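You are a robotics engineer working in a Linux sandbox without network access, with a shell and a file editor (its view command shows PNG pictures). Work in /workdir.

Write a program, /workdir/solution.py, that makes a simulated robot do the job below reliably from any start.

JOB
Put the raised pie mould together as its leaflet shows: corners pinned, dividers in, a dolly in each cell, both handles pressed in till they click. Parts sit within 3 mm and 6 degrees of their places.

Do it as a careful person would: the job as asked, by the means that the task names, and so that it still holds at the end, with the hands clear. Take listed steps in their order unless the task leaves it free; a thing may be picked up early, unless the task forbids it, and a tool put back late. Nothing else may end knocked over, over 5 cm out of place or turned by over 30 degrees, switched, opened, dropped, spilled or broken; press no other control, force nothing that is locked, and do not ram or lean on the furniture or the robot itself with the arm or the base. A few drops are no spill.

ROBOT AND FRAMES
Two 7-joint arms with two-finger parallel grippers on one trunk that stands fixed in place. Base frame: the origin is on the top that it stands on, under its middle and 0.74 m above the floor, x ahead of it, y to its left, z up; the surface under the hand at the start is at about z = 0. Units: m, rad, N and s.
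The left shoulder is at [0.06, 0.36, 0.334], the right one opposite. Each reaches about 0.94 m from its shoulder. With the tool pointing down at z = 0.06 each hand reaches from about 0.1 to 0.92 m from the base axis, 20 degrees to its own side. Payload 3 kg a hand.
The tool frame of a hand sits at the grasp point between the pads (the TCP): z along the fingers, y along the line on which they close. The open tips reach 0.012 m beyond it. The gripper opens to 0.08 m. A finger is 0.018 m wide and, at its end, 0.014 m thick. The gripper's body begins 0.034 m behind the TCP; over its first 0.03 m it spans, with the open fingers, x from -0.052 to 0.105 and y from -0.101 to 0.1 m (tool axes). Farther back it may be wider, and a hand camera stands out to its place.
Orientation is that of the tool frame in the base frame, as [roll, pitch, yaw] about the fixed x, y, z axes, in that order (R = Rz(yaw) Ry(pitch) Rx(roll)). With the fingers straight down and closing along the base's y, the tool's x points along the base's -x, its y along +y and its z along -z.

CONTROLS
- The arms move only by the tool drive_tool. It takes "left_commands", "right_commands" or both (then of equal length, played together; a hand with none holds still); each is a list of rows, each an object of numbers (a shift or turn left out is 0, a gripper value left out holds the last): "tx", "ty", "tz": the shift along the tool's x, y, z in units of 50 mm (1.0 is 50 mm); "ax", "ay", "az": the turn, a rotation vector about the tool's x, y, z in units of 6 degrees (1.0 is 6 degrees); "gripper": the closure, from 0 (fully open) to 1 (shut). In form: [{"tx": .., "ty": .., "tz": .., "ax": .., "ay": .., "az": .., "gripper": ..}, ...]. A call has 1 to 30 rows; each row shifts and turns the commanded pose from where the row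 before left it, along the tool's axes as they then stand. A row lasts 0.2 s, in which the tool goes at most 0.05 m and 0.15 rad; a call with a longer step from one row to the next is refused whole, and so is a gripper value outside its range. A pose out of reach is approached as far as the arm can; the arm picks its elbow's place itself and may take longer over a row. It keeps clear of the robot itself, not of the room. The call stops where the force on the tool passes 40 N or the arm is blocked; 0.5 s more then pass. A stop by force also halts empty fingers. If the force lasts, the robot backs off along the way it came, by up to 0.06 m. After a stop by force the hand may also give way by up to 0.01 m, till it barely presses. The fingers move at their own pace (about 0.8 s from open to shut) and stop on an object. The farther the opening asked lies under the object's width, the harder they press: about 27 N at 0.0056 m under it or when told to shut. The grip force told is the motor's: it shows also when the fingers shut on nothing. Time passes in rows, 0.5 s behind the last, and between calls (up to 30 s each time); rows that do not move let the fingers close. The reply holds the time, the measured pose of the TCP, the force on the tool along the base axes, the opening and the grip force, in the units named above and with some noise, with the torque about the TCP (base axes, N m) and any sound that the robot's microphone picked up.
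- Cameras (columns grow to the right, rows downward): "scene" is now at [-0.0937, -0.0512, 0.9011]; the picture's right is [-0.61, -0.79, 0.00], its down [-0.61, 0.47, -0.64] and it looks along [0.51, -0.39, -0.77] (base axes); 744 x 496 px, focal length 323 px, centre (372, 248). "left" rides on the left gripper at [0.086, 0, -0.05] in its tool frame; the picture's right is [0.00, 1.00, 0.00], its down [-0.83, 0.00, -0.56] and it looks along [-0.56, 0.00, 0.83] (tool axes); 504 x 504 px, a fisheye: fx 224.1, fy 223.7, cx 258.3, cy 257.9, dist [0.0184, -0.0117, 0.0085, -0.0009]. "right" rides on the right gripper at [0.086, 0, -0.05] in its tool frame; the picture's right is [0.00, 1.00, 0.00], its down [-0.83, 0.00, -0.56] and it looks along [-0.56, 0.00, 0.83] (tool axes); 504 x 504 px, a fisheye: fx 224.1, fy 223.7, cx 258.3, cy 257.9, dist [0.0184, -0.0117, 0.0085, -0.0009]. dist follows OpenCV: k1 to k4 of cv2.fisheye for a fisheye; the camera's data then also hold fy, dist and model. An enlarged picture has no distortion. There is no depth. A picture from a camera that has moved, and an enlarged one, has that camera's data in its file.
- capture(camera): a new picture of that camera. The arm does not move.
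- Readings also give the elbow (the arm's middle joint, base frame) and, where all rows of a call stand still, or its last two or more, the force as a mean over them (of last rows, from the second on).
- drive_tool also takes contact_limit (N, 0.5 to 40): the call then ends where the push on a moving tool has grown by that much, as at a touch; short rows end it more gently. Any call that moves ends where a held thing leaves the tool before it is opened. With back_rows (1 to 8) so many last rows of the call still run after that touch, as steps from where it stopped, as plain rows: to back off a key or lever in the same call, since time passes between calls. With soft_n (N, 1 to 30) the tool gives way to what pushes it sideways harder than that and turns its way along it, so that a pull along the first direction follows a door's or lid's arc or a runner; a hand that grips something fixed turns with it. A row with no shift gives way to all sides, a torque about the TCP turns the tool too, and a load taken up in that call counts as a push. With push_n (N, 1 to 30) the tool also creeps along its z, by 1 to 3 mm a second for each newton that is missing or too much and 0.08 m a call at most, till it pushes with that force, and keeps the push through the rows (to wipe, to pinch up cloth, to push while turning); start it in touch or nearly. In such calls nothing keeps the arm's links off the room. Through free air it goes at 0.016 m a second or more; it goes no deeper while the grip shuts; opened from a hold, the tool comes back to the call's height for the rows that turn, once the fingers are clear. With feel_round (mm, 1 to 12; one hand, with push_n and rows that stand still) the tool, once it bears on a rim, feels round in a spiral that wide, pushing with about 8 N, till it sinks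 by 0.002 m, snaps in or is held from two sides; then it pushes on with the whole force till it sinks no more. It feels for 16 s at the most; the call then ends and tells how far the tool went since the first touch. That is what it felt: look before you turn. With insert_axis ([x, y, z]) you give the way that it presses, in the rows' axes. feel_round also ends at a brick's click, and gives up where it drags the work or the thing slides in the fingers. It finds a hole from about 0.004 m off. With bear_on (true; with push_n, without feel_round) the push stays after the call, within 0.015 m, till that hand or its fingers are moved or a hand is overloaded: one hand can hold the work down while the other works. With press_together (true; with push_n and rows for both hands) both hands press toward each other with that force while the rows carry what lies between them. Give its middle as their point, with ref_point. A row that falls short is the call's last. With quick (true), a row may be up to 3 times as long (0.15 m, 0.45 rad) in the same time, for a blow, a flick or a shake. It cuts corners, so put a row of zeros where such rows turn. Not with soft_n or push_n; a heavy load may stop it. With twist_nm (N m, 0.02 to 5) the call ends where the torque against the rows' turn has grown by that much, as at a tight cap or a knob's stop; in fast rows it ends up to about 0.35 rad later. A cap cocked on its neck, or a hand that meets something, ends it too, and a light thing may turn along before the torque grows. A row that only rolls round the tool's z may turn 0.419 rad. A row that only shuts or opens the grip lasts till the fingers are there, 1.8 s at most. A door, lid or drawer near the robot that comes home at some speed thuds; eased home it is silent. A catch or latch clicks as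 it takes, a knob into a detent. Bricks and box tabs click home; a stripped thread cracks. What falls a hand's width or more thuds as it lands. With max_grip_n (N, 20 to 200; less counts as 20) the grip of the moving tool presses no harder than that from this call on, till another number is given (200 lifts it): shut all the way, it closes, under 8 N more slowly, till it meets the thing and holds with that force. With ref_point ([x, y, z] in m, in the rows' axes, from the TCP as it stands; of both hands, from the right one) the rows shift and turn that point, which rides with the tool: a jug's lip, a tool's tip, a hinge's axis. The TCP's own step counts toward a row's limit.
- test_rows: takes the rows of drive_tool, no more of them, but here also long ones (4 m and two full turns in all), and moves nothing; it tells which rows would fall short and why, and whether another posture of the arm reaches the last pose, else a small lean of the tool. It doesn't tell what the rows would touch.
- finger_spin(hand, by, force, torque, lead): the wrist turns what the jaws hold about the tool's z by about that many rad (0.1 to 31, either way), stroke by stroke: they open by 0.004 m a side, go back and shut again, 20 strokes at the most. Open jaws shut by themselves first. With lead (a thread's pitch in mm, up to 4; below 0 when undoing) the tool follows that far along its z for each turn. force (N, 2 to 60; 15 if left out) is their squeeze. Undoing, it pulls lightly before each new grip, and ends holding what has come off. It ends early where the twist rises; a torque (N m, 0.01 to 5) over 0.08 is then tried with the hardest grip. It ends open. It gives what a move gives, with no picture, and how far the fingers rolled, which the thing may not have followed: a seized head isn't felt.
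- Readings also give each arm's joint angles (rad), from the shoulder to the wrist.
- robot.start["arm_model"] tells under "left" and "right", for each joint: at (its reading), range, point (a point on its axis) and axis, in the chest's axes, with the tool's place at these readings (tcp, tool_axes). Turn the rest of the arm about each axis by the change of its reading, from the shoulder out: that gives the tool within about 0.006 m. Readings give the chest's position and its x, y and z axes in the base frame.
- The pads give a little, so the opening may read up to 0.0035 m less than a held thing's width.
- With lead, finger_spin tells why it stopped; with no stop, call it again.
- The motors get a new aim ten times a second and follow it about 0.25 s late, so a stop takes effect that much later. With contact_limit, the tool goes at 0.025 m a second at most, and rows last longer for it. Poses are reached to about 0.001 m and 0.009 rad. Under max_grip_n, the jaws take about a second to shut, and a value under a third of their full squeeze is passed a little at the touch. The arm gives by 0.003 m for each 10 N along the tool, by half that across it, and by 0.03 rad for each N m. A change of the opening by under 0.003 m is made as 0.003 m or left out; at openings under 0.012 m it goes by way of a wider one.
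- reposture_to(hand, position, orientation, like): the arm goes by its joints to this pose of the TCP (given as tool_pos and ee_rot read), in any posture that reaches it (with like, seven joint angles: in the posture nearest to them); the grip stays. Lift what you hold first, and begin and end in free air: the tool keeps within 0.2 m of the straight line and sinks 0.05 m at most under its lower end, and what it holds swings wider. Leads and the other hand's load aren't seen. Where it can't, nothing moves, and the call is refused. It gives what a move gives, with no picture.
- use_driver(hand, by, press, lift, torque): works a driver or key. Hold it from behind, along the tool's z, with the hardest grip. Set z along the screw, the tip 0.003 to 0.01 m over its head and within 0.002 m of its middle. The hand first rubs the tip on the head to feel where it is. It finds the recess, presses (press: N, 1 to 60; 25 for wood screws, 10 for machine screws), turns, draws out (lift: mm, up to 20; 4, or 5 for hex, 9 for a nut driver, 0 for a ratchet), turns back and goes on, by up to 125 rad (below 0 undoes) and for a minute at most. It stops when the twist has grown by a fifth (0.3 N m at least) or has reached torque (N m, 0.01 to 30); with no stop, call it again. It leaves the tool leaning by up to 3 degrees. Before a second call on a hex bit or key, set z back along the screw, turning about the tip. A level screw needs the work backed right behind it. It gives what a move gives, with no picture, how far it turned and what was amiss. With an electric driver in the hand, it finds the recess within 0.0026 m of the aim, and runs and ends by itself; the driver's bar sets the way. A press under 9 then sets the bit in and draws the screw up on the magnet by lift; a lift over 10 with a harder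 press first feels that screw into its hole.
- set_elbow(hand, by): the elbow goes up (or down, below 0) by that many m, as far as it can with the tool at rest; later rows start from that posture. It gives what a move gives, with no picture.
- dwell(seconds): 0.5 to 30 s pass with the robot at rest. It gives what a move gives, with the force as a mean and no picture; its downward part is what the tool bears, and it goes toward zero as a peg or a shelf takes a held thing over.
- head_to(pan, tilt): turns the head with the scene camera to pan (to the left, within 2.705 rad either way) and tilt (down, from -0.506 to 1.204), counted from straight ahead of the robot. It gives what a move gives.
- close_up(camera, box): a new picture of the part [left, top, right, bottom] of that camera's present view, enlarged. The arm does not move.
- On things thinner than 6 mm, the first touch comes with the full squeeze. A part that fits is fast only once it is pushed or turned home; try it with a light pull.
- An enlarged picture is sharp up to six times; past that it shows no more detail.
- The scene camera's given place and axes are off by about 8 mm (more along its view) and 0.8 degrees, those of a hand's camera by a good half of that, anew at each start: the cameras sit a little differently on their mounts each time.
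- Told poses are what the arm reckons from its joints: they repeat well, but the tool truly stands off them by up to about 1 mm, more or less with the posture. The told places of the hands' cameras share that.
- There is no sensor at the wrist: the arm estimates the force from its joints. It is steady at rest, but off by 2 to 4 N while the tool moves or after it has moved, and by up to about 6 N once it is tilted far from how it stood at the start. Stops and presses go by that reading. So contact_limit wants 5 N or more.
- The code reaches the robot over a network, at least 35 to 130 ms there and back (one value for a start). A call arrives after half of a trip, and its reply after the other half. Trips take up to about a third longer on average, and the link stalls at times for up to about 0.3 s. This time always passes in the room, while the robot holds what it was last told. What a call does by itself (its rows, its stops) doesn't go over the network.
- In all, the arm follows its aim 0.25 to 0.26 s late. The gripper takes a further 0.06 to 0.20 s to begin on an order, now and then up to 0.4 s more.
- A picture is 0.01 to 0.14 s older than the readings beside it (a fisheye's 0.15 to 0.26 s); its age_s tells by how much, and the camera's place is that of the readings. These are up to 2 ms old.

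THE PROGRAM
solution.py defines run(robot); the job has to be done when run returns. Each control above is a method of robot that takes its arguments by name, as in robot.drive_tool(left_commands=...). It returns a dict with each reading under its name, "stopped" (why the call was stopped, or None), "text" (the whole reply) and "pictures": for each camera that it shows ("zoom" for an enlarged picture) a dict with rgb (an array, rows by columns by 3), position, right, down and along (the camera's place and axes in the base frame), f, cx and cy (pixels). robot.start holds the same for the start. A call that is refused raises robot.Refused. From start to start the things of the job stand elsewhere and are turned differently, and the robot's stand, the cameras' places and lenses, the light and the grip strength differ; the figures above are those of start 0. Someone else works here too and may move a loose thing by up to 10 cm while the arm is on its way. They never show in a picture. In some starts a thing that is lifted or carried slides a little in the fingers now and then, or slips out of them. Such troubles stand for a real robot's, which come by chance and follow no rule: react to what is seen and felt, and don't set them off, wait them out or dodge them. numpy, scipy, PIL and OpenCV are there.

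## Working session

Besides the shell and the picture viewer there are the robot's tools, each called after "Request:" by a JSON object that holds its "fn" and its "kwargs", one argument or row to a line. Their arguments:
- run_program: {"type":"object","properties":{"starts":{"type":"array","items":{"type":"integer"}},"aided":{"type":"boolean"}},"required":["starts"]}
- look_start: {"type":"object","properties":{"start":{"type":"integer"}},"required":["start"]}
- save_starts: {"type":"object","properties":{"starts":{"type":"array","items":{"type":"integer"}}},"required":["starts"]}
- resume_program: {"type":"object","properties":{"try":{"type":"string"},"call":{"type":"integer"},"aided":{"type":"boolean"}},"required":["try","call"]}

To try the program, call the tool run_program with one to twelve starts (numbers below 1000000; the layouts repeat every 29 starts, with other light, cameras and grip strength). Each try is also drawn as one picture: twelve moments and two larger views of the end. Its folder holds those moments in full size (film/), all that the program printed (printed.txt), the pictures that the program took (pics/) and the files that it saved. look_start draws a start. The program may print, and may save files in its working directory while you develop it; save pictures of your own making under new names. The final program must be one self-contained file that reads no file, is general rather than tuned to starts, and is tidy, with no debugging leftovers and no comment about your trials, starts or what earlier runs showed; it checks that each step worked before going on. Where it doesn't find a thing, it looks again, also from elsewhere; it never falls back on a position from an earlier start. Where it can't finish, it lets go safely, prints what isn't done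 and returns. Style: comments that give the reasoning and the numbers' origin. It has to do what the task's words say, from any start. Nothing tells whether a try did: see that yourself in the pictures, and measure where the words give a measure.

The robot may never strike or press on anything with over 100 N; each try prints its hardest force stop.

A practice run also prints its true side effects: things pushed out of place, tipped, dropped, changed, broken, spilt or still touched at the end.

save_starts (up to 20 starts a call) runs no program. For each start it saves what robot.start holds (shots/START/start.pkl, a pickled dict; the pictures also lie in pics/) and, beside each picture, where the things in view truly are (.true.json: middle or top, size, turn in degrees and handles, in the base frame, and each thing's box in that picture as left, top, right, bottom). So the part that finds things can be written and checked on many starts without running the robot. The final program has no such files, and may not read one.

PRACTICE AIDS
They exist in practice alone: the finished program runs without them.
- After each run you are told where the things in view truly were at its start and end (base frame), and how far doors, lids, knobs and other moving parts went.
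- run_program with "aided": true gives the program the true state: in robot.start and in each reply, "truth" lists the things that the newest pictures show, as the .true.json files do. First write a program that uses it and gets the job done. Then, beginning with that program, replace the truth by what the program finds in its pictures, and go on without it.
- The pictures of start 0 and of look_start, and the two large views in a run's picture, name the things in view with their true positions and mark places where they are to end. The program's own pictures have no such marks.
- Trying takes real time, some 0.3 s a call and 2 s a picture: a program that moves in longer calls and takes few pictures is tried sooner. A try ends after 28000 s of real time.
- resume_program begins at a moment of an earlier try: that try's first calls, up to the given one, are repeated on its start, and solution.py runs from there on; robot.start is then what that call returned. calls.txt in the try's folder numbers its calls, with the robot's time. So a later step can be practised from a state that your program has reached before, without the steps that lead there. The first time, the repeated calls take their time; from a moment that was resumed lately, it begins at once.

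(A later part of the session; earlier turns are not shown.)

Request:
{"fn": "run_program", "kwargs": {
  "starts": [218,219,220,221,222,223,224,225,226,227,228,229]
}}

```text
start 218: the program ran to its end; ended at 688 s after 412 calls; force stops 0; side effects: none; picture: runs/062_start218/film.png
truly, at the start (base frame, m): mould base middle [0.33, -0.205, 0.007], turned -90.0 degrees; long mould wall middle [0.362, 0.055, 0.044], turned -88.0 degrees; short mould wall middle [0.3, 0.109, 0.044], turned -88.0 degrees; copper divider middle [0.24, 0.106, 0.048], turned -88.0 degrees; long mould wall middle [0.422, 0.057, 0.044], turned -88.0 degrees; short mould wall middle [0.304, -0.003, 0.044], turned -88.0 degrees; copper divider middle [0.244, -0.006, 0.048], turned -88.0 degrees; corner pin middle [0.364, -0.46, 0.048], turned -89.0 degrees; corner pin middle [0.364, -0.503, 0.048], turned -89.0 degrees; corner pin middle [0.41, -0.458, 0.048], turned -89.0 degrees; corner pin middle [0.41, -0.502, 0.048], turned -89.0 degrees; pie dolly middle [0.166, -0.47, 0.045], turned 171.0 degrees; pie dolly middle [0.2, -0.24, 0.045], turned -16.0 degrees; pie dolly middle [0.435, -0.256, 0.045], turned -82.0 degrees; mould handle middle [0.319, -0.442, 0.043], turned 1.0 degrees; mould handle middle [0.32, -0.524, 0.043], turned 1.0 degrees
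truly, at the end (base frame, m): mould base middle [0.33, -0.205, 0.007], turned -90.0 degrees; long mould wall middle [0.298, -0.205, 0.04], turned 90.0 degrees; short mould wall middle [0.33, -0.115, 0.04], turned -180.0 degrees; copper divider middle [0.329, -0.176, 0.053], turned -180.0 degrees; long mould wall middle [0.362, -0.205, 0.04], turned -90.0 degrees; short mould wall middle [0.33, -0.295, 0.04], turned -180.0 degrees; copper divider middle [0.33, -0.234, 0.053], turned -180.0 degrees; corner pin middle [0.298, -0.115, 0.049], turned -47.0 degrees; corner pin middle [0.298, -0.295, 0.049], turned -135.0 degrees; corner pin middle [0.362, -0.115, 0.049], turned -41.0 degrees; corner pin middle [0.361, -0.295, 0.049], turned -135.0 degrees; pie dolly middle [0.329, -0.264, 0.059], turned -180.0 degrees; pie dolly middle [0.329, -0.145, 0.059], turned 0.0 degrees; pie dolly middle [0.33, -0.205, 0.059], turned -90.0 degrees; mould handle middle [0.33, -0.085, 0.025], turned 90.0 degrees; mould handle middle [0.33, -0.325, 0.025], turned -90.0 degrees
The mould is together: every part is in its place and both handles have clicked.

start 219: the program ran to its end; ended at 823 s after 476 calls; force stops 0; side effects: none; picture: runs/062_start219/film.png
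truly, at the start (base frame, m): mould base middle [0.35, -0.507, 0.007], turned -100.0 degrees; long mould wall middle [0.328, -0.232, 0.044], turned -95.0 degrees; short mould wall middle [0.273, -0.171, 0.044], turned -95.0 degrees; copper divider middle [0.214, -0.165, 0.048], turned -95.0 degrees; long mould wall middle [0.388, -0.237, 0.044], turned -95.0 degrees; short mould wall middle [0.263, -0.282, 0.044], turned -95.0 degrees; copper divider middle [0.203, -0.277, 0.048], turned -95.0 degrees; corner pin middle [0.397, -0.739, 0.048], turned -110.0 degrees; corner pin middle [0.381, -0.779, 0.048], turned -110.0 degrees; corner pin middle [0.441, -0.754, 0.048], turned -110.0 degrees; corner pin middle [0.425, -0.795, 0.048], turned -110.0 degrees; pie dolly middle [0.155, -0.585, 0.045], turned 146.0 degrees; pie dolly middle [0.051, -0.735, 0.045], turned 131.0 degrees; pie dolly middle [0.189, -0.458, 0.045], turned -39.0 degrees; mould handle middle [0.362, -0.705, 0.043], turned -20.0 degrees; mould handle middle [0.333, -0.782, 0.043], turned -20.0 degrees
truly, at the end (base frame, m): mould base middle [0.348, -0.505, 0.007], turned -100.0 degrees; long mould wall middle [0.38, -0.51, 0.04], turned -100.0 degrees; short mould wall middle [0.332, -0.593, 0.04], turned 170.0 degrees; copper divider middle [0.343, -0.534, 0.053], turned 170.0 degrees; long mould wall middle [0.316, -0.499, 0.04], turned 80.0 degrees; short mould wall middle [0.364, -0.416, 0.04], turned 170.0 degrees; copper divider middle [0.353, -0.476, 0.053], turned 170.0 degrees; corner pin middle [0.363, -0.599, 0.049], turned -49.0 degrees; corner pin middle [0.3, -0.588, 0.049], turned 118.0 degrees; corner pin middle [0.396, -0.422, 0.049], turned 10.0 degrees; corner pin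 middle [0.333, -0.41, 0.049], turned -125.0 degrees; pie dolly middle [0.349, -0.505, 0.059], turned -100.0 degrees; pie dolly middle [0.36, -0.446, 0.059], turned 80.0 degrees; pie dolly middle [0.337, -0.563, 0.059], turned -100.0 degrees; mould handle middle [0.326, -0.623, 0.025], turned -100.0 degrees; mould handle middle [0.369, -0.387, 0.025], turned -101.0 degrees
Looking again, because the arm does not get into the posture that was planned.
Looking again, because the pin has slipped out of the fingers.
Looking again, because the fingers shut to 0.0 mm on the dolly.
The mould is together: every part is in its place and both handles have clicked.

start 220: the program ran to its end; ended at 805 s after 454 calls; force stops 0; side effects: none; picture: runs/062_start220/film.png
truly, at the start (base frame, m): mould base middle [0.294, -0.469, 0.007], turned -172.0 degrees; long mould wall middle [0.31, -0.204, 0.044], turned -94.0 degrees; short mould wall middle [0.254, -0.144, 0.044], turned -94.0 degrees; copper divider middle [0.194, -0.141, 0.048], turned -94.0 degrees; long mould wall middle [0.37, -0.208, 0.044], turned -94.0 degrees; short mould wall middle [0.247, -0.256, 0.044], turned -94.0 degrees; copper divider middle [0.187, -0.252, 0.048], turned -94.0 degrees; corner pin middle [0.412, -0.736, 0.048], turned -77.0 degrees; corner pin middle [0.421, -0.778, 0.048], turned -77.0 degrees; corner pin middle [0.457, -0.725, 0.048], turned -77.0 degrees; corner pin middle [0.466, -0.768, 0.048], turned -77.0 degrees; pie dolly middle [0.146, -0.768, 0.045], turned 165.0 degrees; pie dolly middle [0.131, -0.61, 0.045], turned 151.0 degrees; pie dolly middle [0.293, -0.791, 0.045], turned -38.0 degrees; mould handle middle [0.364, -0.727, 0.043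], turned 13.0 degrees; mould handle middle [0.382, -0.807, 0.043], turned 13.0 degrees
truly, at the end (base frame, m): mould base middle [0.37, -0.457, 0.007], turned -172.0 degrees; long mould wall middle [0.373, -0.488, 0.04], turned -172.0 degrees; short mould wall middle [0.459, -0.445, 0.04], turned 98.0 degrees; copper divider middle [0.398, -0.453, 0.053], turned 98.0 degrees; long mould wall middle [0.365, -0.426, 0.04], turned 8.0 degrees; short mould wall middle [0.28, -0.469, 0.04], turned 98.0 degrees; copper divider middle [0.34, -0.461, 0.053], turned 98.0 degrees; corner pin middle [0.454, -0.414, 0.049], turned -38.0 degrees; corner pin middle [0.276, -0.438, 0.049], turned -104.0 degrees; corner pin middle [0.463, -0.476, 0.049], turned -38.0 degrees; corner pin middle [0.284, -0.5, 0.049], turned -172.0 degrees; pie dolly middle [0.369, -0.456, 0.059], turned -172.0 degrees; pie dolly middle [0.428, -0.449, 0.059], turned -172.0 degrees; pie dolly middle [0.311, -0.465, 0.059], turned -82.0 degrees; mould handle middle [0.251, -0.473, 0.025], turned 8.0 degrees; mould handle middle [0.489, -0.441, 0.025], turned 8.0 degrees
The mould is together: every part is in its place and both handles have clicked.

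start 221: the program ran to its end; ended at 1053 s after 585 calls; force stops 0; side effects: none; picture: runs/062_start221/film.png
truly, at the start (base frame, m): mould base middle [0.353, -0.497, 0.007], turned -179.0 degrees; long mould wall middle [0.259, -0.141, 0.044], turned -121.0 degrees; short mould wall middle [0.236, -0.063, 0.044], turned -121.0 degrees; copper divider middle [0.184, -0.032, 0.048], turned -121.0 degrees; long mould wall middle [0.31, -0.172, 0.044], turned -121.0 degrees; short mould wall middle [0.179, -0.159, 0.044], turned -121.0 degrees; copper divider middle [0.127, -0.129, 0.048], turned -121.0 degrees; corner pin middle [0.434, -0.656, 0.048], turned -101.0 degrees; corner pin middle [0.424, -0.699, 0.048], turned -101.0 degrees; corner pin middle [0.479, -0.664, 0.048], turned -101.0 degrees; corner pin middle [0.47, -0.707, 0.048], turned -101.0 degrees; pie dolly middle [0.141, -0.486, 0.045], turned 12.0 degrees; pie dolly middle [0.312, -0.333, 0.045], turned 36.0 degrees; pie dolly middle [0.118, -0.67, 0.045], turned 11.0 degrees; mould handle middle [0.393, -0.629, 0.043], turned -11.0 degrees; mould handle middle [0.378, -0.709, 0.043], turned -11.0 degrees
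truly, at the end (base frame, m): mould base middle [0.366, -0.497, 0.007], turned -179.0 degrees; long mould wall middle [0.366, -0.529, 0.04], turned -179.0 degrees; short mould wall middle [0.456, -0.495, 0.04], turned 91.0 degrees; copper divider middle [0.394, -0.496, 0.053], turned 91.0 degrees; long mould wall middle [0.365, -0.464, 0.04], turned 1.0 degrees; short mould wall middle [0.276, -0.498, 0.04], turned 91.0 degrees; copper divider middle [0.337, -0.496, 0.053], turned -89.0 degrees; corner pin middle [0.456, -0.527, 0.049], turned -44.0 degrees; corner pin middle [0.276, -0.529, 0.049], turned 80.0 degrees; corner pin middle [0.456, -0.463, 0.049], turned -40.0 degrees; corner pin middle [0.275, -0.466, 0.049], turned -158.0 degrees; pie dolly middle [0.367, -0.497, 0.059], turned 91.0 degrees; pie dolly middle [0.424, -0.496, 0.059], turned 1.0 degrees; pie dolly middle [0.307, -0.498, 0.059], turned 1.0 degrees; mould handle middle [0.486, -0.494, 0.025], turned 1.0 degrees; mould handle middle [0.246, -0.499, 0.025], turned 1.0 degrees
Looking again, because the pin did not come out freely.
Looking again, because the arm was stopped on its way.
Looking again, because the dolly is not where it was.
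The mould is together: every part is in its place and both handles have clicked.

start 222: the program ran to its end; ended at 937 s after 505 calls; force stops 1, the hardest at 40 N; side effects: none; picture: runs/062_start222/film.png
truly, at the start (base frame, m): mould base middle [0.304, -0.428, 0.007], turned -10.0 degrees; long mould wall middle [0.292, -0.186, 0.044], turned -97.0 degrees; short mould wall middle [0.239, -0.123, 0.044], turned -97.0 degrees; copper divider middle [0.179, -0.116, 0.048], turned -97.0 degrees; long mould wall middle [0.351, -0.194, 0.044], turned -97.0 degrees; short mould wall middle [0.225, -0.234, 0.044], turned -97.0 degrees; copper divider middle [0.166, -0.227, 0.048], turned -97.0 degrees; corner pin middle [0.368, -0.593, 0.048], turned -79.0 degrees; corner pin middle [0.375, -0.636, 0.048], turned -79.0 degrees; corner pin middle [0.414, -0.584, 0.048], turned -79.0 degrees; corner pin middle [0.421, -0.627, 0.048], turned -79.0 degrees; pie dolly middle [0.076, -0.588, 0.045], turned 19.0 degrees; pie dolly middle [0.598, -0.654, 0.045], turned -90.0 degrees; pie dolly middle [0.121, -0.519, 0.045], turned 91.0 degrees; mould handle middle [0.32, -0.582, 0.043], turned 11.0 degrees; mould handle middle [0.336, -0.662, 0.043], turned 11.0 degrees
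truly, at the end (base frame, m): mould base middle [0.339, -0.478, 0.007], turned 7.0 degrees; long mould wall middle [0.344, -0.51, 0.04], turned -173.0 degrees; short mould wall middle [0.429, -0.467, 0.04], turned -82.0 degrees; copper divider middle [0.369, -0.475, 0.053], turned 97.0 degrees; long mould wall middle [0.335, -0.446, 0.04], turned 7.0 degrees; short mould wall middle [0.25, -0.49, 0.04], turned -82.0 degrees; copper divider middle [0.311, -0.481, 0.053], turned 97.0 degrees; corner pin middle [0.425, -0.435, 0.049], turned -35.0 degrees; corner pin middle [0.246, -0.458, 0.049], turned -83.0 degrees; corner pin middle [0.433, -0.498, 0.049], turned -38.0 degrees; corner pin middle [0.254, -0.521, 0.049], turned -108.0 degrees; pie dolly middle [0.339, -0.478, 0.059], turned 98.0 degrees; pie dolly middle [0.281, -0.486, 0.059], turned -83.0 degrees; pie dolly middle [0.398, -0.47, 0.059], turned -173.0 degrees; mould handle middle [0.22, -0.494, 0.025], turned -172.0 degrees; mould handle middle [0.458, -0.463, 0.025], turned 7.0 degrees
Looking again, because the arm was stopped on its way.
The mould is together: every part is in its place and both handles have clicked.

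start 223: the program ran to its end; ended at 1191 s after 631 calls; force stops 0; side effects: none; picture: runs/062_start223/film.png
truly, at the start (base frame, m): mould base middle [0.226, -0.31, 0.007], turned 93.0 degrees; long mould wall middle [0.413, -0.025, 0.044], turned -100.0 degrees; short mould wall middle [0.364, 0.041, 0.044], turned -100.0 degrees; copper divider middle [0.305, 0.051, 0.048], turned -100.0 degrees; long mould wall middle [0.472, -0.036, 0.044], turned -100.0 degrees; short mould wall middle [0.344, -0.07, 0.044], turned -100.0 degrees; copper divider middle [0.285, -0.059, 0.048], turned -100.0 degrees; corner pin middle [0.422, -0.555, 0.048], turned -103.0 degrees; corner pin middle [0.411, -0.597, 0.048], turned -103.0 degrees; corner pin middle [0.467, -0.565, 0.048], turned -103.0 degrees; corner pin middle [0.456, -0.607, 0.048], turned -103.0 degrees; pie dolly middle [0.382, -0.439, 0.045], turned -119.0 degrees; pie dolly middle [0.243, -0.528, 0.045], turned -130.0 degrees; pie dolly middle [0.391, -0.304, 0.045], turned -122.0 degrees; mould handle middle [0.383, -0.526, 0.043], turned -13.0 degrees; mould handle middle [0.364, -0.606, 0.043], turned -13.0 degrees
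truly, at the end (base frame, m): mould base middle [0.283, -0.264, 0.007], turned 93.0 degrees; long mould wall middle [0.315, -0.262, 0.04], turned -87.0 degrees; short mould wall middle [0.278, -0.174, 0.04], turned -177.0 degrees; copper divider middle [0.282, -0.236, 0.053], turned -177.0 degrees; long mould wall middle [0.251, -0.266, 0.04], turned 93.0 degrees; short mould wall middle [0.289, -0.354, 0.04], turned -177.0 degrees; copper divider middle [0.284, -0.293, 0.053], turned -177.0 degrees; corner pin middle [0.31, -0.172, 0.049], turned -42.0 degrees; corner pin middle [0.32, -0.353, 0.049], turned 162.0 degrees; corner pin middle [0.246, -0.176, 0.049], turned -82.0 degrees; corner pin middle [0.257, -0.356, 0.049], turned -156.0 degrees; pie dolly middle [0.284, -0.265, 0.059], turned -86.0 degrees; pie dolly middle [0.286, -0.324, 0.059], turned -177.0 degrees; pie dolly middle [0.279, -0.206, 0.059], turned -87.0 degrees; mould handle middle [0.276, -0.144, 0.025], turned 93.0 degrees; mould handle middle [0.29, -0.384, 0.025], turned -87.0 degrees
Looking again, because the long wall has slipped out of the fingers.
Looking again, because the arm was stopped on its way.
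The mould is together: every part is in its place and both handles have clicked.

start 224: the program ran to its end; ended at 737 s after 433 calls; force stops 0; side effects: none; picture: runs/062_start224/film.png
truly, at the start (base frame, m): mould base middle [0.293, -0.367, 0.007], turned 18.0 degrees; long mould wall middle [0.346, -0.106, 0.044], turned -83.0 degrees; short mould wall middle [0.279, -0.058, 0.044], turned -83.0 degrees; copper divider middle [0.22, -0.066, 0.048], turned -83.0 degrees; long mould wall middle [0.406, -0.098, 0.044], turned -83.0 degrees; short mould wall middle [0.294, -0.169, 0.044], turned -83.0 degrees; copper divider middle [0.235, -0.177, 0.048], turned -83.0 degrees; corner pin middle [0.399, -0.588, 0.048], turned -89.0 degrees; corner pin middle [0.399, -0.631, 0.048], turned -89.0 degrees; corner pin middle [0.445, -0.586, 0.048], turned -89.0 degrees; corner pin middle [0.445, -0.63, 0.048], turned -89.0 degrees; pie dolly middle [0.384, -0.729, 0.045], turned 81.0 degrees; pie dolly middle [0.088, -0.624, 0.045], turned -14.0 degrees; pie dolly middle [0.253, -0.581, 0.045], turned -88.0 degrees; mould handle middle [0.354, -0.57, 0.043], turned 1.0 degrees; mould handle middle [0.355, -0.651, 0.043], turned 1.0 degrees
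truly, at the end (base frame, m): mould base middle [0.371, -0.419, 0.007], turned 18.0 degrees; long mould wall middle [0.361, -0.389, 0.04], turned 18.0 degrees; short mould wall middle [0.457, -0.392, 0.04], turned 108.0 degrees; copper divider middle [0.399, -0.41, 0.053], turned 108.0 degrees; long mould wall middle [0.381, -0.45, 0.04], turned -162.0 degrees; short mould wall middle [0.285, -0.447, 0.04], turned -72.0 degrees; copper divider middle [0.343, -0.428, 0.053], turned 108.0 degrees; corner pin middle [0.447, -0.362, 0.049], turned -28.0 degrees; corner pin middle [0.275, -0.417, 0.049], turned -117.0 degrees; corner pin middle [0.467, -0.422, 0.049], turned -30.0 degrees; corner pin middle [0.295, -0.477, 0.049], turned -96.0 degrees; pie dolly middle [0.316, -0.437, 0.059], turned 18.0 degrees; pie dolly middle [0.371, -0.42, 0.059], turned 18.0 degrees; pie dolly middle [0.427, -0.402, 0.059], turned 18.0 degrees; mould handle middle [0.485, -0.383, 0.025], turned 18.0 degrees; mould handle middle [0.257, -0.456, 0.025], turned 18.0 degrees
The mould is together: every part is in its place and both handles have clicked.

start 225: the program ran to its end; ended at 748 s after 435 calls; force stops 0; side effects: none; picture: runs/062_start225/film.png
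truly, at the start (base frame, m): mould base middle [0.363, -0.169, 0.007], turned -75.0 degrees; long mould wall middle [0.397, 0.105, 0.044], turned -90.0 degrees; short mould wall middle [0.337, 0.161, 0.044], turned -90.0 degrees; copper divider middle [0.277, 0.16, 0.048], turned -90.0 degrees; long mould wall middle [0.457, 0.105, 0.044], turned -90.0 degrees; short mould wall middle [0.338, 0.049, 0.044], turned -90.0 degrees; copper divider middle [0.278, 0.048, 0.048], turned -90.0 degrees; corner pin middle [0.422, -0.459, 0.048], turned -99.0 degrees; corner pin middle [0.414, -0.502, 0.048], turned -99.0 degrees; corner pin middle [0.468, -0.466, 0.048], turned -99.0 degrees; corner pin middle [0.46, -0.509, 0.048], turned -99.0 degrees; pie dolly middle [0.205, -0.196, 0.045], turned -113.0 degrees; pie dolly middle [0.211, -0.287, 0.045], turned -121.0 degrees; pie dolly middle [0.184, -0.493, 0.045], turned 52.0 degrees; mould handle middle [0.381, -0.433, 0.043], turned -9.0 degrees; mould handle middle [0.367, -0.514, 0.043], turned -9.0 degrees
truly, at the end (base frame, m): mould base middle [0.364, -0.169, 0.007], turned -75.0 degrees; long mould wall middle [0.395, -0.16, 0.04], turned -75.0 degrees; short mould wall middle [0.34, -0.082, 0.04], turned -165.0 degrees; copper divider middle [0.355, -0.142, 0.053], turned -164.0 degrees; long mould wall middle [0.333, -0.178, 0.04], turned 106.0 degrees; short mould wall middle [0.388, -0.256, 0.04], turned -165.0 degrees; copper divider middle [0.371, -0.197, 0.053], turned -164.0 degrees; corner pin middle [0.37, -0.073, 0.049], turned -29.0 degrees; corner pin middle [0.309, -0.09, 0.049], turned -94.0 degrees; corner pin middle [0.419, -0.247, 0.049], turned -75.0 degrees; corner pin middle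 [0.357, -0.265, 0.049], turned -142.0 degrees; pie dolly middle [0.349, -0.113, 0.059], turned -75.0 degrees; pie dolly middle [0.363, -0.169, 0.059], turned 105.0 degrees; pie dolly middle [0.38, -0.225, 0.059], turned 15.0 degrees; mould handle middle [0.332, -0.053, 0.025], turned 105.0 degrees; mould handle middle [0.395, -0.285, 0.025], turned -75.0 degrees
The mould is together: every part is in its place and both handles have clicked.

start 226: the program ran to its end; ended at 994 s after 533 calls; force stops 0; side effects: none; picture: runs/062_start226/film.png
truly, at the start (base frame, m): mould base middle [0.354, -0.098, 0.007], turned 7.0 degrees; long mould wall middle [0.323, 0.09, 0.044], turned -88.0 degrees; short mould wall middle [0.26, 0.144, 0.044], turned -88.0 degrees; copper divider middle [0.2, 0.141, 0.048], turned -88.0 degrees; long mould wall middle [0.383, 0.093, 0.044], turned -88.0 degrees; short mould wall middle [0.265, 0.032, 0.044], turned -88.0 degrees; copper divider middle [0.205, 0.029, 0.048], turned -88.0 degrees; corner pin middle [0.344, -0.451, 0.048], turned -81.0 degrees; corner pin middle [0.35, -0.494, 0.048], turned -81.0 degrees; corner pin middle [0.39, -0.443, 0.048], turned -81.0 degrees; corner pin middle [0.395, -0.486, 0.048], turned -81.0 degrees; pie dolly middle [0.152, -0.212, 0.045], turned -2.0 degrees; pie dolly middle [0.296, -0.282, 0.045], turned -178.0 degrees; pie dolly middle [0.144, -0.509, 0.045], turned 146.0 degrees; mould handle middle [0.297, -0.438, 0.043], turned 9.0 degrees; mould handle middle [0.309, -0.519, 0.043], turned 9.0 degrees
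truly, at the end (base frame, m): mould base middle [0.351, -0.1, 0.007], turned 7.0 degrees; long mould wall middle [0.355, -0.132, 0.04], turned -173.0 degrees; short mould wall middle [0.44, -0.089, 0.04], turned -83.0 degrees; copper divider middle [0.38, -0.096, 0.053], turned 97.0 degrees; long mould wall middle [0.347, -0.068, 0.04], turned 7.0 degrees; short mould wall middle [0.261, -0.111, 0.04], turned -83.0 degrees; copper divider middle [0.323, -0.104, 0.053], turned -83.0 degrees; corner pin middle [0.445, -0.12, 0.049], turned -38.0 degrees; corner pin middle [0.266, -0.142, 0.049], turned -36.0 degrees; corner pin middle [0.436, -0.057, 0.049], turned -38.0 degrees; corner pin middle [0.258, -0.079, 0.049], turned -38.0 degrees; pie dolly middle [0.411, -0.093, 0.059], turned -83.0 degrees; pie dolly middle [0.352, -0.1, 0.059], turned -173.0 degrees; pie dolly middle [0.292, -0.107, 0.059], turned -173.0 degrees; mould handle middle [0.47, -0.085, 0.025], turned 7.0 degrees; mould handle middle [0.232, -0.114, 0.025], turned -173.0 degrees
Looking again, because the divider has slipped out of the fingers.
Looking again, because the base is not where it was.
The mould is together: every part is in its place and both handles have clicked.

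start 227: the program ran to its end; ended at 854 s after 477 calls; force stops 0; side effects: none; picture: runs/062_start227/film.png
truly, at the start (base frame, m): mould base middle [0.238, -0.291, 0.007], turned -93.0 degrees; long mould wall middle [0.246, 0.046, 0.044], turned -106.0 degrees; short mould wall middle [0.204, 0.116, 0.044], turned -106.0 degrees; copper divider middle [0.146, 0.133, 0.048], turned -106.0 degrees; long mould wall middle [0.304, 0.03, 0.044], turned -106.0 degrees; short mould wall middle [0.173, 0.008, 0.044], turned -106.0 degrees; copper divider middle [0.115, 0.025, 0.048], turned -106.0 degrees; corner pin middle [0.383, -0.425, 0.048], turned -84.0 degrees; corner pin middle [0.386, -0.468, 0.048], turned -84.0 degrees; corner pin middle [0.429, -0.419, 0.048], turned -84.0 degrees; corner pin middle [0.433, -0.462, 0.048], turned -84.0 degrees; pie dolly middle [0.405, -0.216, 0.045], turned 173.0 degrees; pie dolly middle [0.064, -0.201, 0.045], turned -65.0 degrees; pie dolly middle [0.179, -0.474, 0.045], turned -174.0 degrees; mould handle middle [0.336, -0.41, 0.043], turned 6.0 degrees; mould handle middle [0.345, -0.492, 0.043], turned 6.0 degrees
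truly, at the end (base frame, m): mould base middle [0.3, -0.221, 0.007], turned -92.0 degrees; long mould wall middle [0.332, -0.222, 0.04], turned -92.0 degrees; short mould wall middle [0.303, -0.131, 0.04], turned -3.0 degrees; copper divider middle [0.3, -0.192, 0.053], turned -2.0 degrees; long mould wall middle [0.267, -0.219, 0.04], turned 88.0 degrees; short mould wall middle [0.296, -0.311, 0.04], turned 178.0 degrees; copper divider middle [0.298, -0.25, 0.053], turned 178.0 degrees; corner pin middle [0.271, -0.129, 0.049], turned -49.0 degrees; corner pin middle [0.264, -0.31, 0.049], turned -92.0 degrees; corner pin middle [0.335, -0.132, 0.049], turned -47.0 degrees; corner pin middle [0.328, -0.311, 0.049], turned -90.0 degrees; pie dolly middle [0.3, -0.221, 0.059], turned -92.0 degrees; pie dolly middle [0.302, -0.162, 0.059], turned -2.0 degrees; pie dolly middle [0.298, -0.279, 0.059], turned 178.0 degrees; mould handle middle [0.304, -0.101, 0.025], turned 88.0 degrees; mould handle middle [0.295, -0.34, 0.025], turned -92.0 degrees
The mould is together: every part is in its place and both handles have clicked.

start 228: the program ran to its end; ended at 963 s after 501 calls; force stops 0; side effects: none; picture: runs/062_start228/film.png
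truly, at the start (base frame, m): mould base middle [0.243, -0.569, 0.007], turned -176.0 degrees; long mould wall middle [0.323, -0.261, 0.044], turned -110.0 degrees; short mould wall middle [0.287, -0.188, 0.044], turned -110.0 degrees; copper divider middle [0.23, -0.167, 0.048], turned -110.0 degrees; long mould wall middle [0.379, -0.282, 0.044], turned -110.0 degrees; short mould wall middle [0.247, -0.293, 0.044], turned -110.0 degrees; copper divider middle [0.191, -0.272, 0.048], turned -110.0 degrees; corner pin middle [0.393, -0.764, 0.048], turned -83.0 degrees; corner pin middle [0.398, -0.807, 0.048], turned -83.0 degrees; corner pin middle [0.439, -0.757, 0.048], turned -83.0 degrees; corner pin middle [0.444, -0.8, 0.048], turned -83.0 degrees; pie dolly middle [0.277, -0.688, 0.045], turned -153.0 degrees; pie dolly middle [0.316, -0.465, 0.045], turned -157.0 degrees; pie dolly middle [0.437, -0.486, 0.045], turned 78.0 degrees; mould handle middle [0.346, -0.75, 0.043], turned 7.0 degrees; mould handle middle [0.357, -0.831, 0.043], turned 7.0 degrees
truly, at the end (base frame, m): mould base middle [0.244, -0.565, 0.007], turned -175.0 degrees; long mould wall middle [0.246, -0.597, 0.04], turned -176.0 degrees; short mould wall middle [0.333, -0.558, 0.04], turned 95.0 degrees; copper divider middle [0.273, -0.563, 0.053], turned 95.0 degrees; long mould wall middle [0.241, -0.533, 0.04], turned 4.0 degrees; short mould wall middle [0.154, -0.572, 0.04], turned 95.0 degrees; copper divider middle [0.215, -0.567, 0.053], turned 95.0 degrees; corner pin middle [0.331, -0.527, 0.049], turned -132.0 degrees; corner pin middle [0.151, -0.54, 0.049], turned -175.0 degrees; corner pin middle [0.337, -0.59, 0.049], turned -41.0 degrees; corner pin middle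 [0.156, -0.604, 0.049], turned 139.0 degrees; pie dolly middle [0.186, -0.571, 0.059], turned -176.0 degrees; pie dolly middle [0.302, -0.561, 0.059], turned -176.0 degrees; pie dolly middle [0.244, -0.566, 0.059], turned 95.0 degrees; mould handle middle [0.363, -0.556, 0.025], turned 4.0 degrees; mould handle middle [0.124, -0.575, 0.025], turned -175.0 degrees
Looking again, because the dolly did not come out freely.
The mould is together: every part is in its place and both handles have clicked.

start 229: the program ran to its end; ended at 817 s after 452 calls; force stops 0; side effects: none; picture: runs/062_start229/film.png
truly, at the start (base frame, m): mould base middle [0.363, -0.192, 0.007], turned -79.0 degrees; long mould wall middle [0.355, 0.105, 0.044], turned -85.0 degrees; short mould wall middle [0.29, 0.156, 0.044], turned -85.0 degrees; copper divider middle [0.23, 0.15, 0.048], turned -85.0 degrees; long mould wall middle [0.415, 0.111, 0.044], turned -85.0 degrees; short mould wall middle [0.301, 0.044, 0.044], turned -85.0 degrees; copper divider middle [0.241, 0.039, 0.048], turned -85.0 degrees; corner pin middle [0.352, -0.429, 0.048], turned -108.0 degrees; corner pin middle [0.338, -0.47, 0.048], turned -108.0 degrees; corner pin middle [0.396, -0.443, 0.048], turned -108.0 degrees; corner pin middle [0.382, -0.484, 0.048], turned -108.0 degrees; pie dolly middle [0.163, -0.24, 0.045], turned -85.0 degrees; pie dolly middle [0.215, -0.103, 0.045], turned -59.0 degrees; pie dolly middle [0.164, -0.507, 0.045], turned 86.0 degrees; mould handle middle [0.316, -0.396, 0.043], turned -18.0 degrees; mould handle middle [0.29, -0.474, 0.043], turned -18.0 degrees
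truly, at the end (base frame, m): mould base middle [0.361, -0.193, 0.007], turned -79.0 degrees; long mould wall middle [0.33, -0.199, 0.04], turned 101.0 degrees; short mould wall middle [0.344, -0.104, 0.04], turned -169.0 degrees; copper divider middle [0.356, -0.165, 0.053], turned 11.0 degrees; long mould wall middle [0.393, -0.187, 0.04], turned -79.0 degrees; short mould wall middle [0.379, -0.281, 0.04], turned -169.0 degrees; copper divider middle [0.368, -0.222, 0.053], turned -169.0 degrees; corner pin middle [0.376, -0.098, 0.049], turned -101.0 degrees; corner pin middle [0.313, -0.111, 0.049], turned -99.0 degrees; corner pin middle [0.411, -0.275, 0.049], turned -123.0 degrees; corner pin middle [0.348, -0.288, 0.049], turned -124.0 degrees; pie dolly middle [0.362, -0.194, 0.059], turned -169.0 degrees; pie dolly middle [0.351, -0.135, 0.059], turned 12.0 degrees; pie dolly middle [0.374, -0.25, 0.059], turned 102.0 degrees; mould handle middle [0.338, -0.075, 0.025], turned 101.0 degrees; mould handle middle [0.385, -0.311, 0.025], turned 101.0 degrees
Looking again, because the fingers shut to 0.0 mm on the dolly.
The mould is together: every part is in its place and both handles have clicked.
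```

```bash
cd /workdir; for n in 219 221 222 223 228; do echo == $n; grep -vE "   fit|route|score|   hunt|miss|calibrate \[|      nudge|find |RIBS|taker sees" runs/062_start$n/log.txt | grep -B4 -E "TROUBLE the (arm|pin did|dolly did)" | sed -E 's/([0-9]\.[0-9]{3})[0-9]{4,}/\1/g; s/ +/ /g' | cut -c1-260; done; cat /tmp/mc1.txt | tr '\n' '|' | cut -c1-900; pgrep -af mc.py
```

```text
== 219
[13] MOVE short wall base [0.09 0. ] cost 5.3 lean 0.45 [-0.4 -1.6 1.7 3. 1.2 1.5 -1.7] [-0.4 -0.2 0.2 2.7 0. 1.1 -0. ] t 75.8
[13] off posture [ 0.002 0.088 -0.027 0.009 -0.066 -0.074 0.049] 0.030
[13] off posture [ 0. 0.104 -0.028 0.011 -0.044 -0.099 0.034] 0.035
[13] off posture [-0.002 0.105 -0.028 0.011 -0.045 -0.099 0.036] 0.036
[13] TROUBLE the arm does not get into the posture that was planned
== 221
[45] patted 9.203e-05 [-0.4 -2.1 1.2]
[45] MOVE pin base [0.09 0.032] cost 2.8 lean 0.45 [-0.3 -0. -0.5 2.6 -0.9 0.3 -1.8] [-2.1 -1.2 1.2 2.7 1. 1.8 -0.1] t 299.3
[47] gap 0.0139 [-1.4 -1.8 -0.5]
[47] STOP stopped in row 2 (right hand): the held thing left the tool; the commanded pose is now the measured one [-2.5 -0.2 0. ] 0.0
[47] TROUBLE the pin did not come out freely
--
[70] off posture [ 0.1 0.038 -0.113 -0.004 -0.078 0.019 0.072] 0.025
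[72] gap 0.003 [-1. -1.2 0.5]
[72] HEARD heard: thud 506.3
[72] STOP stopped (right hand): the held thing left the tool; the commanded pose is now the measured one [-1.8 -1.4 -0.2] 0.0
[72] TROUBLE the arm was stopped on its way
== 222
[101] gap 0.016 [-1.5 1.3 1.1]
[101] refused [ 1.073 1.038 -1.777 2.679 1.103 1.382 -0.183] [ 0.624 -0.704 -1.454 2.775 2.508 1.414 0.08 ]
[101] refused [ 0.845 0.155 -1.611 2.728 1.801 1.389 -0.058] [ 0.624 -0.704 -1.454 2.775 2.508 1.414 0.08 ]
[101] STOP stopped (right hand): the force on the tool passed its limit at 40 N (the readings are from after the stop); the commanded pose is now the measured on [3. 0.5 1. ] 0.016
[101] TROUBLE the arm was stopped on its way
== 223
[120] MOVE dolly base [0.059 0. ] cost 4.8 lean 0.80 [-0.3 -0.2 -0.3 2.6 -0.2 1.5 -0.1] [-0.3 -0.5 -0. 2.9 0.6 1.4 0.5] t 833.8
[122] gap 0.026 [1. 0. 3.1]
[122] HEARD heard: thud 855.8
[122] STOP stopped (right hand): the held thing left the tool; the commanded pose is now the measured one [ 0.9 -1. -1.5] 0.0
[122] TROUBLE the arm was stopped on its way
== 228
[75] seat [-0.116 -0.093 -0.467] [0.7 1.1 1.5]
[76] MOVE dolly base [0.059 0. ] cost 3.3 lean 0.45 [-0.9 -0. -0.2 2.4 0.2 1.2 0.3] [-1.9 -1.1 1.1 2.9 0.6 1.4 -1.2] t 575.7
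[78] gap 0.0269 [-0.4 -1.6 2.9]
[78] STOP stopped in row 2 (right hand): the held thing left the tool; the commanded pose is now the measured one [-1.2 -2.2 -1.4] 0.0
[78] TROUBLE the dolly did not come out freely
```

```bash
cd /workdir && grep -E "^\[(99|10[0-2])\]" runs/062_start222/log.txt | grep -v "   fit" | sed -E 's/([0-9]\.[0-9]{3})[0-9]{4,}/\1/g; s/ +/ /g' | cut -c1-200; grep -E "^10[12] " runs/062_start222/moves.txt | cut -c1-220; grep -n "moves" -B3 -A6 tools/devhooks.py | head -40; sed -n 1,125p src/f_arm.py
```

```text
[99] tow 10.259 None None
[99] tow 10.259 None None
[99] MOVE handle block [ 0.041 -0.047] cost 1.8 lean 0.20 [ 1.1 1. -1.8 2.7 1.1 1.4 -0.2] [-0.5 -0.2 -0.4 2.8 -0.4 0.4 -2.2] t 777.6
[99] route 43
[101] miss [-0.2 -0.2 -0.1] lag [-0.2 0.1] [1. 4. 1.] [-1.3 1.2 1.3]
[101] gap 0.016 [-1.5 1.3 1.1]
[101] route 64
[101] refused [ 1.073 1.038 -1.777 2.679 1.103 1.382 -0.183] [ 0.624 -0.704 -1.454 2.775 2.508 1.414 0.08 ]
[101] refused [ 0.845 0.155 -1.611 2.728 1.801 1.389 -0.058] [ 0.624 -0.704 -1.454 2.775 2.508 1.414 0.08 ]
[101] STOP stopped (right hand): the force on the tool passed its limit at 40 N (the readings are from after the stop); the commanded pose is now the measured on [3. 0.5 1. ] 0.016
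[101] TROUBLE the arm was stopped on its way
[101] route 0
[101] route 0
[101] route 0
[102] route 0
[102] route 0
101 right 825.50 0.00 0.52 1.073 1.038 -1.777 2.679 1.103 1.382 -0.183 0.624 -0.704 -1.454 2.775 2.508 1.414 0.08 1.073 1.038 -1.777 2.679 1.103 1.382 -0.183
101 right 825.50 2.80 0.00 1.073 1.038 -1.777 2.679 1.103 1.382 -0.183 0.848 0.167 -1.616 2.727 1.805 1.398 -0.052 0.845 0.155 -1.611 2.728 1.801 1.389 -0.058
101 right 828.30 0.00 0.00 0.845 0.155 -1.611 2.728 1.801 1.389 -0.058 0.624 -0.704 -1.454 2.775 2.508 1.414 0.08 0.845 0.155 -1.611 2.728 1.801 1.389 -0.058
101 right 828.30 1.70 0.00 0.845 0.155 -1.611 2.728 1.801 1.389 -0.058 0.734 -0.274 -1.533 2.751 2.154 1.401 0.011 0.733 -0.274 -1.532 2.751 2.152 1.401 0.016
101 right 830.00 1.60 0.00 0.733 -0.274 -1.532 2.751 2.152 1.401 0.016 0.624 -0.704 -1.454 2.775 2.508 1.414 0.08 0.623 -0.698 -1.452 2.775 2.515 1.419 0.08
101 right 831.60 4.60 0.00 0.623 -0.698 -1.452 2.775 2.515 1.419 0.08 -0.494 -0.173 -0.372 2.776 -0.444 0.385 -2.226 -0.054 0.351 -0.791 2.108 0.784 2.047 0.723
101 left 837.00 0.80 0.01 -0.003 -0.503 0.002 1.854 0.0 1.796 0.0 0.0 -0.5 0.0 1.85 0.0 1.8 0.0 -0.002 -0.504 0.002 1.855 -0.002 1.794 0.0
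101 right 837.80 2.70 0.04 -0.054 0.351 -0.789 2.108 0.787 2.047 0.724 -0.186 -0.378 0.039 2.404 -0.031 1.413 -0.142 -0.18 -0.379 0.035 2.403 -0.031 1.412 -0.14
102 right 840.50 1.60 0.05 -0.18 -0.379 0.035 2.403 -0.031 1.412 -0.14 0.296 -0.277 0.104 2.311 0.144 1.387 0.346 0.293 -0.276 0.108 2.309 0.147 1.389 0.346
24-        try: return _call(self,control,aim,**k)
25-        finally:
26-            if 'like' in k:
27:                with open('moves.txt','a') as f: print(len(_shots),self.name,'%.2f %.2f %.2f'%(t0,_state['time']-t0,c0-_state.get('cpu',0)),*np.r_[q0,k['like'],self.q].round(3),file=f)
28-            _state['cpu']=time.process_time()
29-    Arm.call=_logged

# ------------------------------------------------------------------- arm's geometry
# The right arm of robot.start["arm_model"], as Denavit-Hartenberg rows (a, d, sin alpha).

FOOT = flat(0.06, -0.36, 0.001)
ROWS = ((0, 0.333, 0), (0, 0, -1), (0, 0.316, 1), (0.0825, 0, 1),
        (-0.0825, 0.384, -1), (0, 0, 1), (0.088, 0, 1))
TOOL = flat(z=0.207)
SIGN, ZERO = np.array([1, 1, 1, -1, 1, -1, 1]), np.array([0, 0, 0, 0, 0, PI, PI])
LOW = np.array([-2.862, -1.727, -2.862, 0.105, -2.862, -0.575, -3.647])
HIGH = np.array([2.862, 1.727, 2.862, 3.036, 2.862, 3.124, 2.076])
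JOINT_ROOM = 0.03
REST = np.array([0, -0.5, 0, 1.85, 0, 1.8, 0])  # hand 0.6 m up, above the other arm's work

# Its outline as chains of balls: (joint frame, radius, from, to, how many), in mm.
LIMBS = ((0, 75, (-80, 35, 30), (-80, -35, 30), 2), (0, 76, (0, 0, 20), (0, 0, 50), 2),
         (0, 64, (0, 0, 90), (0, 0, 120), 2),
         (1, 60, (0, 0, -180), (0, 0, -150), 2), (1, 60, (0, 0, -120), (0, -80, 0), 5),
         (2, 60, (0, 0, -40), (0, 0, 40), 3), (2, 60, (0, 0, 80), (0, -120, 0), 5),
         (2, 60, (0, -170, 0), (0, -170, 0), 1), (3, 60, (0, 0, -90), (82, 55, 0), 4),
         (4, 60, (0, 0, 0), (0, 0, 0), 1), (4, 60, (0, 0, 55), (-82, 80, 0), 4),
         (5, 58, (0, 0, -260), (0, 35, -180), 3), (5, 42, (0, 75, -140), (0, 90, -50), 4),
         (5, 55, (0, 75, 0), (0, 10, 0), 3), (6, 52, (44, 0, 0), (44, 0, 0), 1),
         (7, 50, (0, 0, -20), (0, 0, 85), 4))
BALL_FRAME = np.concatenate([[frame] * n for frame, _, _, _, n in LIMBS])
BALL_RADIUS = np.concatenate([[radius] * n for _, radius, _, _, n in LIMBS]) * MM
BALL_MIDDLE = np.concatenate([np.linspace(a, b, n) for _, _, a, b, n in LIMBS]) * MM


def link(i, angle):
    a, d, sin_alpha = ROWS[i]
    c, s = np.cos(angle), np.sin(angle)
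    T = np.tile(flat(z=d), np.shape(angle) + (1, 1))
    T[..., 0, 0], T[..., 0, 1], T[..., 1, 0], T[..., 1, 1] = c, -s, s, c
    return pose((a, 0, 0), (sin_alpha * PI / 2, 0, 0)) @ T


def joint_room(q):
    return np.minimum(q - LOW, HIGH - q).min(-1)


class Linkage:
    """Kinematics of one arm; the left one is the mirror image of the right."""

    def __init__(self, name):
        self.name = name
        self.side = np.array([1, 1 if name == "right" else -1, 1])
        self.mirror = np.outer([*self.side, 1], [*self.side, 1])
        self.q, self.gap, self.other = REST, 0.08, None
        self.shunned = []  # postures in which the arm did not do as it was told

    def chain(self, q):
        """Frames of the foot, the seven joints and the tool, for one posture or many."""
        angle = np.asarray(q) * SIGN + ZERO
        frames = [np.tile(FOOT, angle.shape[:-1] + (1, 1))]
        for i in range(7):
            frames.append(frames[-1] @ link(i, angle[..., i]))
        return np.stack(frames + [frames[-1] @ TOOL], -3) * self.mirror

    def beside(self, q, gap):
        """A stand-in for this arm, for whom the other one has another posture and opening."""
        arm, other = copy.copy(self), copy.copy(self.other)
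        arm.other, other.q, other.gap = other, q, gap
        return arm

    def balls(self, frames):
        at = frames[..., BALL_FRAME, :, :]
        return (at[..., :3, :3] @ (BALL_MIDDLE * self.side)[..., None])[..., 0] + at[..., :3, 3]

    def postures(self, T, count=130):
        """Postures that put the tool at T: closed form for each of many angles of joint 7."""
        T = T * self.mirror
        t7 = np.tile(np.linspace(LOW[6], HIGH[6], count) + PI, 4)
        wrist_over, shoulder = np.repeat([0, 0, 1, 1], count), np.repeat([1, -1, 1, -1], count)
        R6 = T[:3, :3] @ link(6, t7)[:, :3, :3].swapaxes(1, 2)
        wrist = (T @ inv(TOOL))[:3, 3] - ROWS[6][0] * R6[:, :, 0]
        v = np.einsum("nij,ni->nj", R6, raised(FOOT, ROWS[0][1])[:3, 3] - wrist)
        upper, crank, fore = ROWS[2][1], ROWS[3][0], ROWS[4][1]
        l1, l2 = np.hypot(upper, crank), np.hypot(fore, crank)
        with np.errstate(invalid="ignore"):  # out of reach gives NaN, which fails the last test
            t4 = np.arccos((l1 ** 2 + l2 ** 2 - norm(v) ** 2) / (2 * l1 * l2))
            t4 -= PI + np.arctan2(crank, upper) + np.arctan2(crank, fore)
            a = crank - crank * np.cos(t4) - upper * np.sin(t4)
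            b = crank * np.sin(t4) - upper * np.cos(t4) - fore
            t5 = np.arcsin(v[:, 2] / a)
            t5 = np.where(wrist_over, PI - t5, t5)
            t6 = np.arctan2(b, a * np.cos(t5)) - np.arctan2(v[:, 1], v[:, 0])
            R3 = R6 @ (link(3, t4) @ link(4, t5) @ link(5, t6))[:, :3, :3].swapaxes(1, 2)
            t2 = shoulder * np.arccos(np.clip(R3[:, 2, 2], -1, 1))
            t1 = np.arctan2(shoulder * R3[:, 1, 2], shoulder * R3[:, 0, 2])
            t3 = np.arctan2(shoulder * R3[:, 2, 1], -shoulder * R3[:, 2, 0])
            q = (np.stack([t1, t2, t3, t4, t5, t6, t7], 1) - ZERO) * SIGN
            q = wrap(q - (LOW + HIGH) / 2) + (LOW + HIGH) / 2
            return q[joint_room(q) > JOINT_ROOM]

    def follow(self, q, T):
        """Postures after a short straight move to T by least joint motion, as drive_tool goes.

        Near a singular posture the steps do not settle; the joints' ends then stand for "none".
        """
        for _ in range(3):
            F = self.chain(q) * self.mirror
            axes, tool, goal = F[:, 1:8, :3, 2] * SIGN[:, None], F[:, 8], T * self.mirror
            J = np.concatenate([np.cross(axes, tool[:, None, :3, 3] - F[:, 1:8, :3, 3]), axes], 2)
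            turn = np.cross(tool[:, :3, :3], goal[None, :3, :3], axis=1).sum(2) / 2
            miss = np.concatenate([goal[:3, 3] - tool[:, :3, 3], turn], 1)[..., None]
            step = (J @ np.linalg.solve(J.swapaxes(1, 2) @ J + 1e-6 * np.eye(6), miss))[..., 0]
            q = q + step
        return np.where(norm(step)[:, None] < 0.03, q, HIGH)


# ------------------------------------------------------------------------ free room

class Boxes:
    """Boxes with their middles, axes and half sizes."""

    def __init__(self, middle, axes, half):
        self.middle, self.axes, self.half = middle, axes, half

    @staticmethod
    def of(items):
        rows = [(apply(T, (low + high) / 2), T[:3, :3], (high - low) / 2)
                for shape, T in items for low, high in shape.boxes]
        return Boxes(*map(np.array, zip(*rows)))
```

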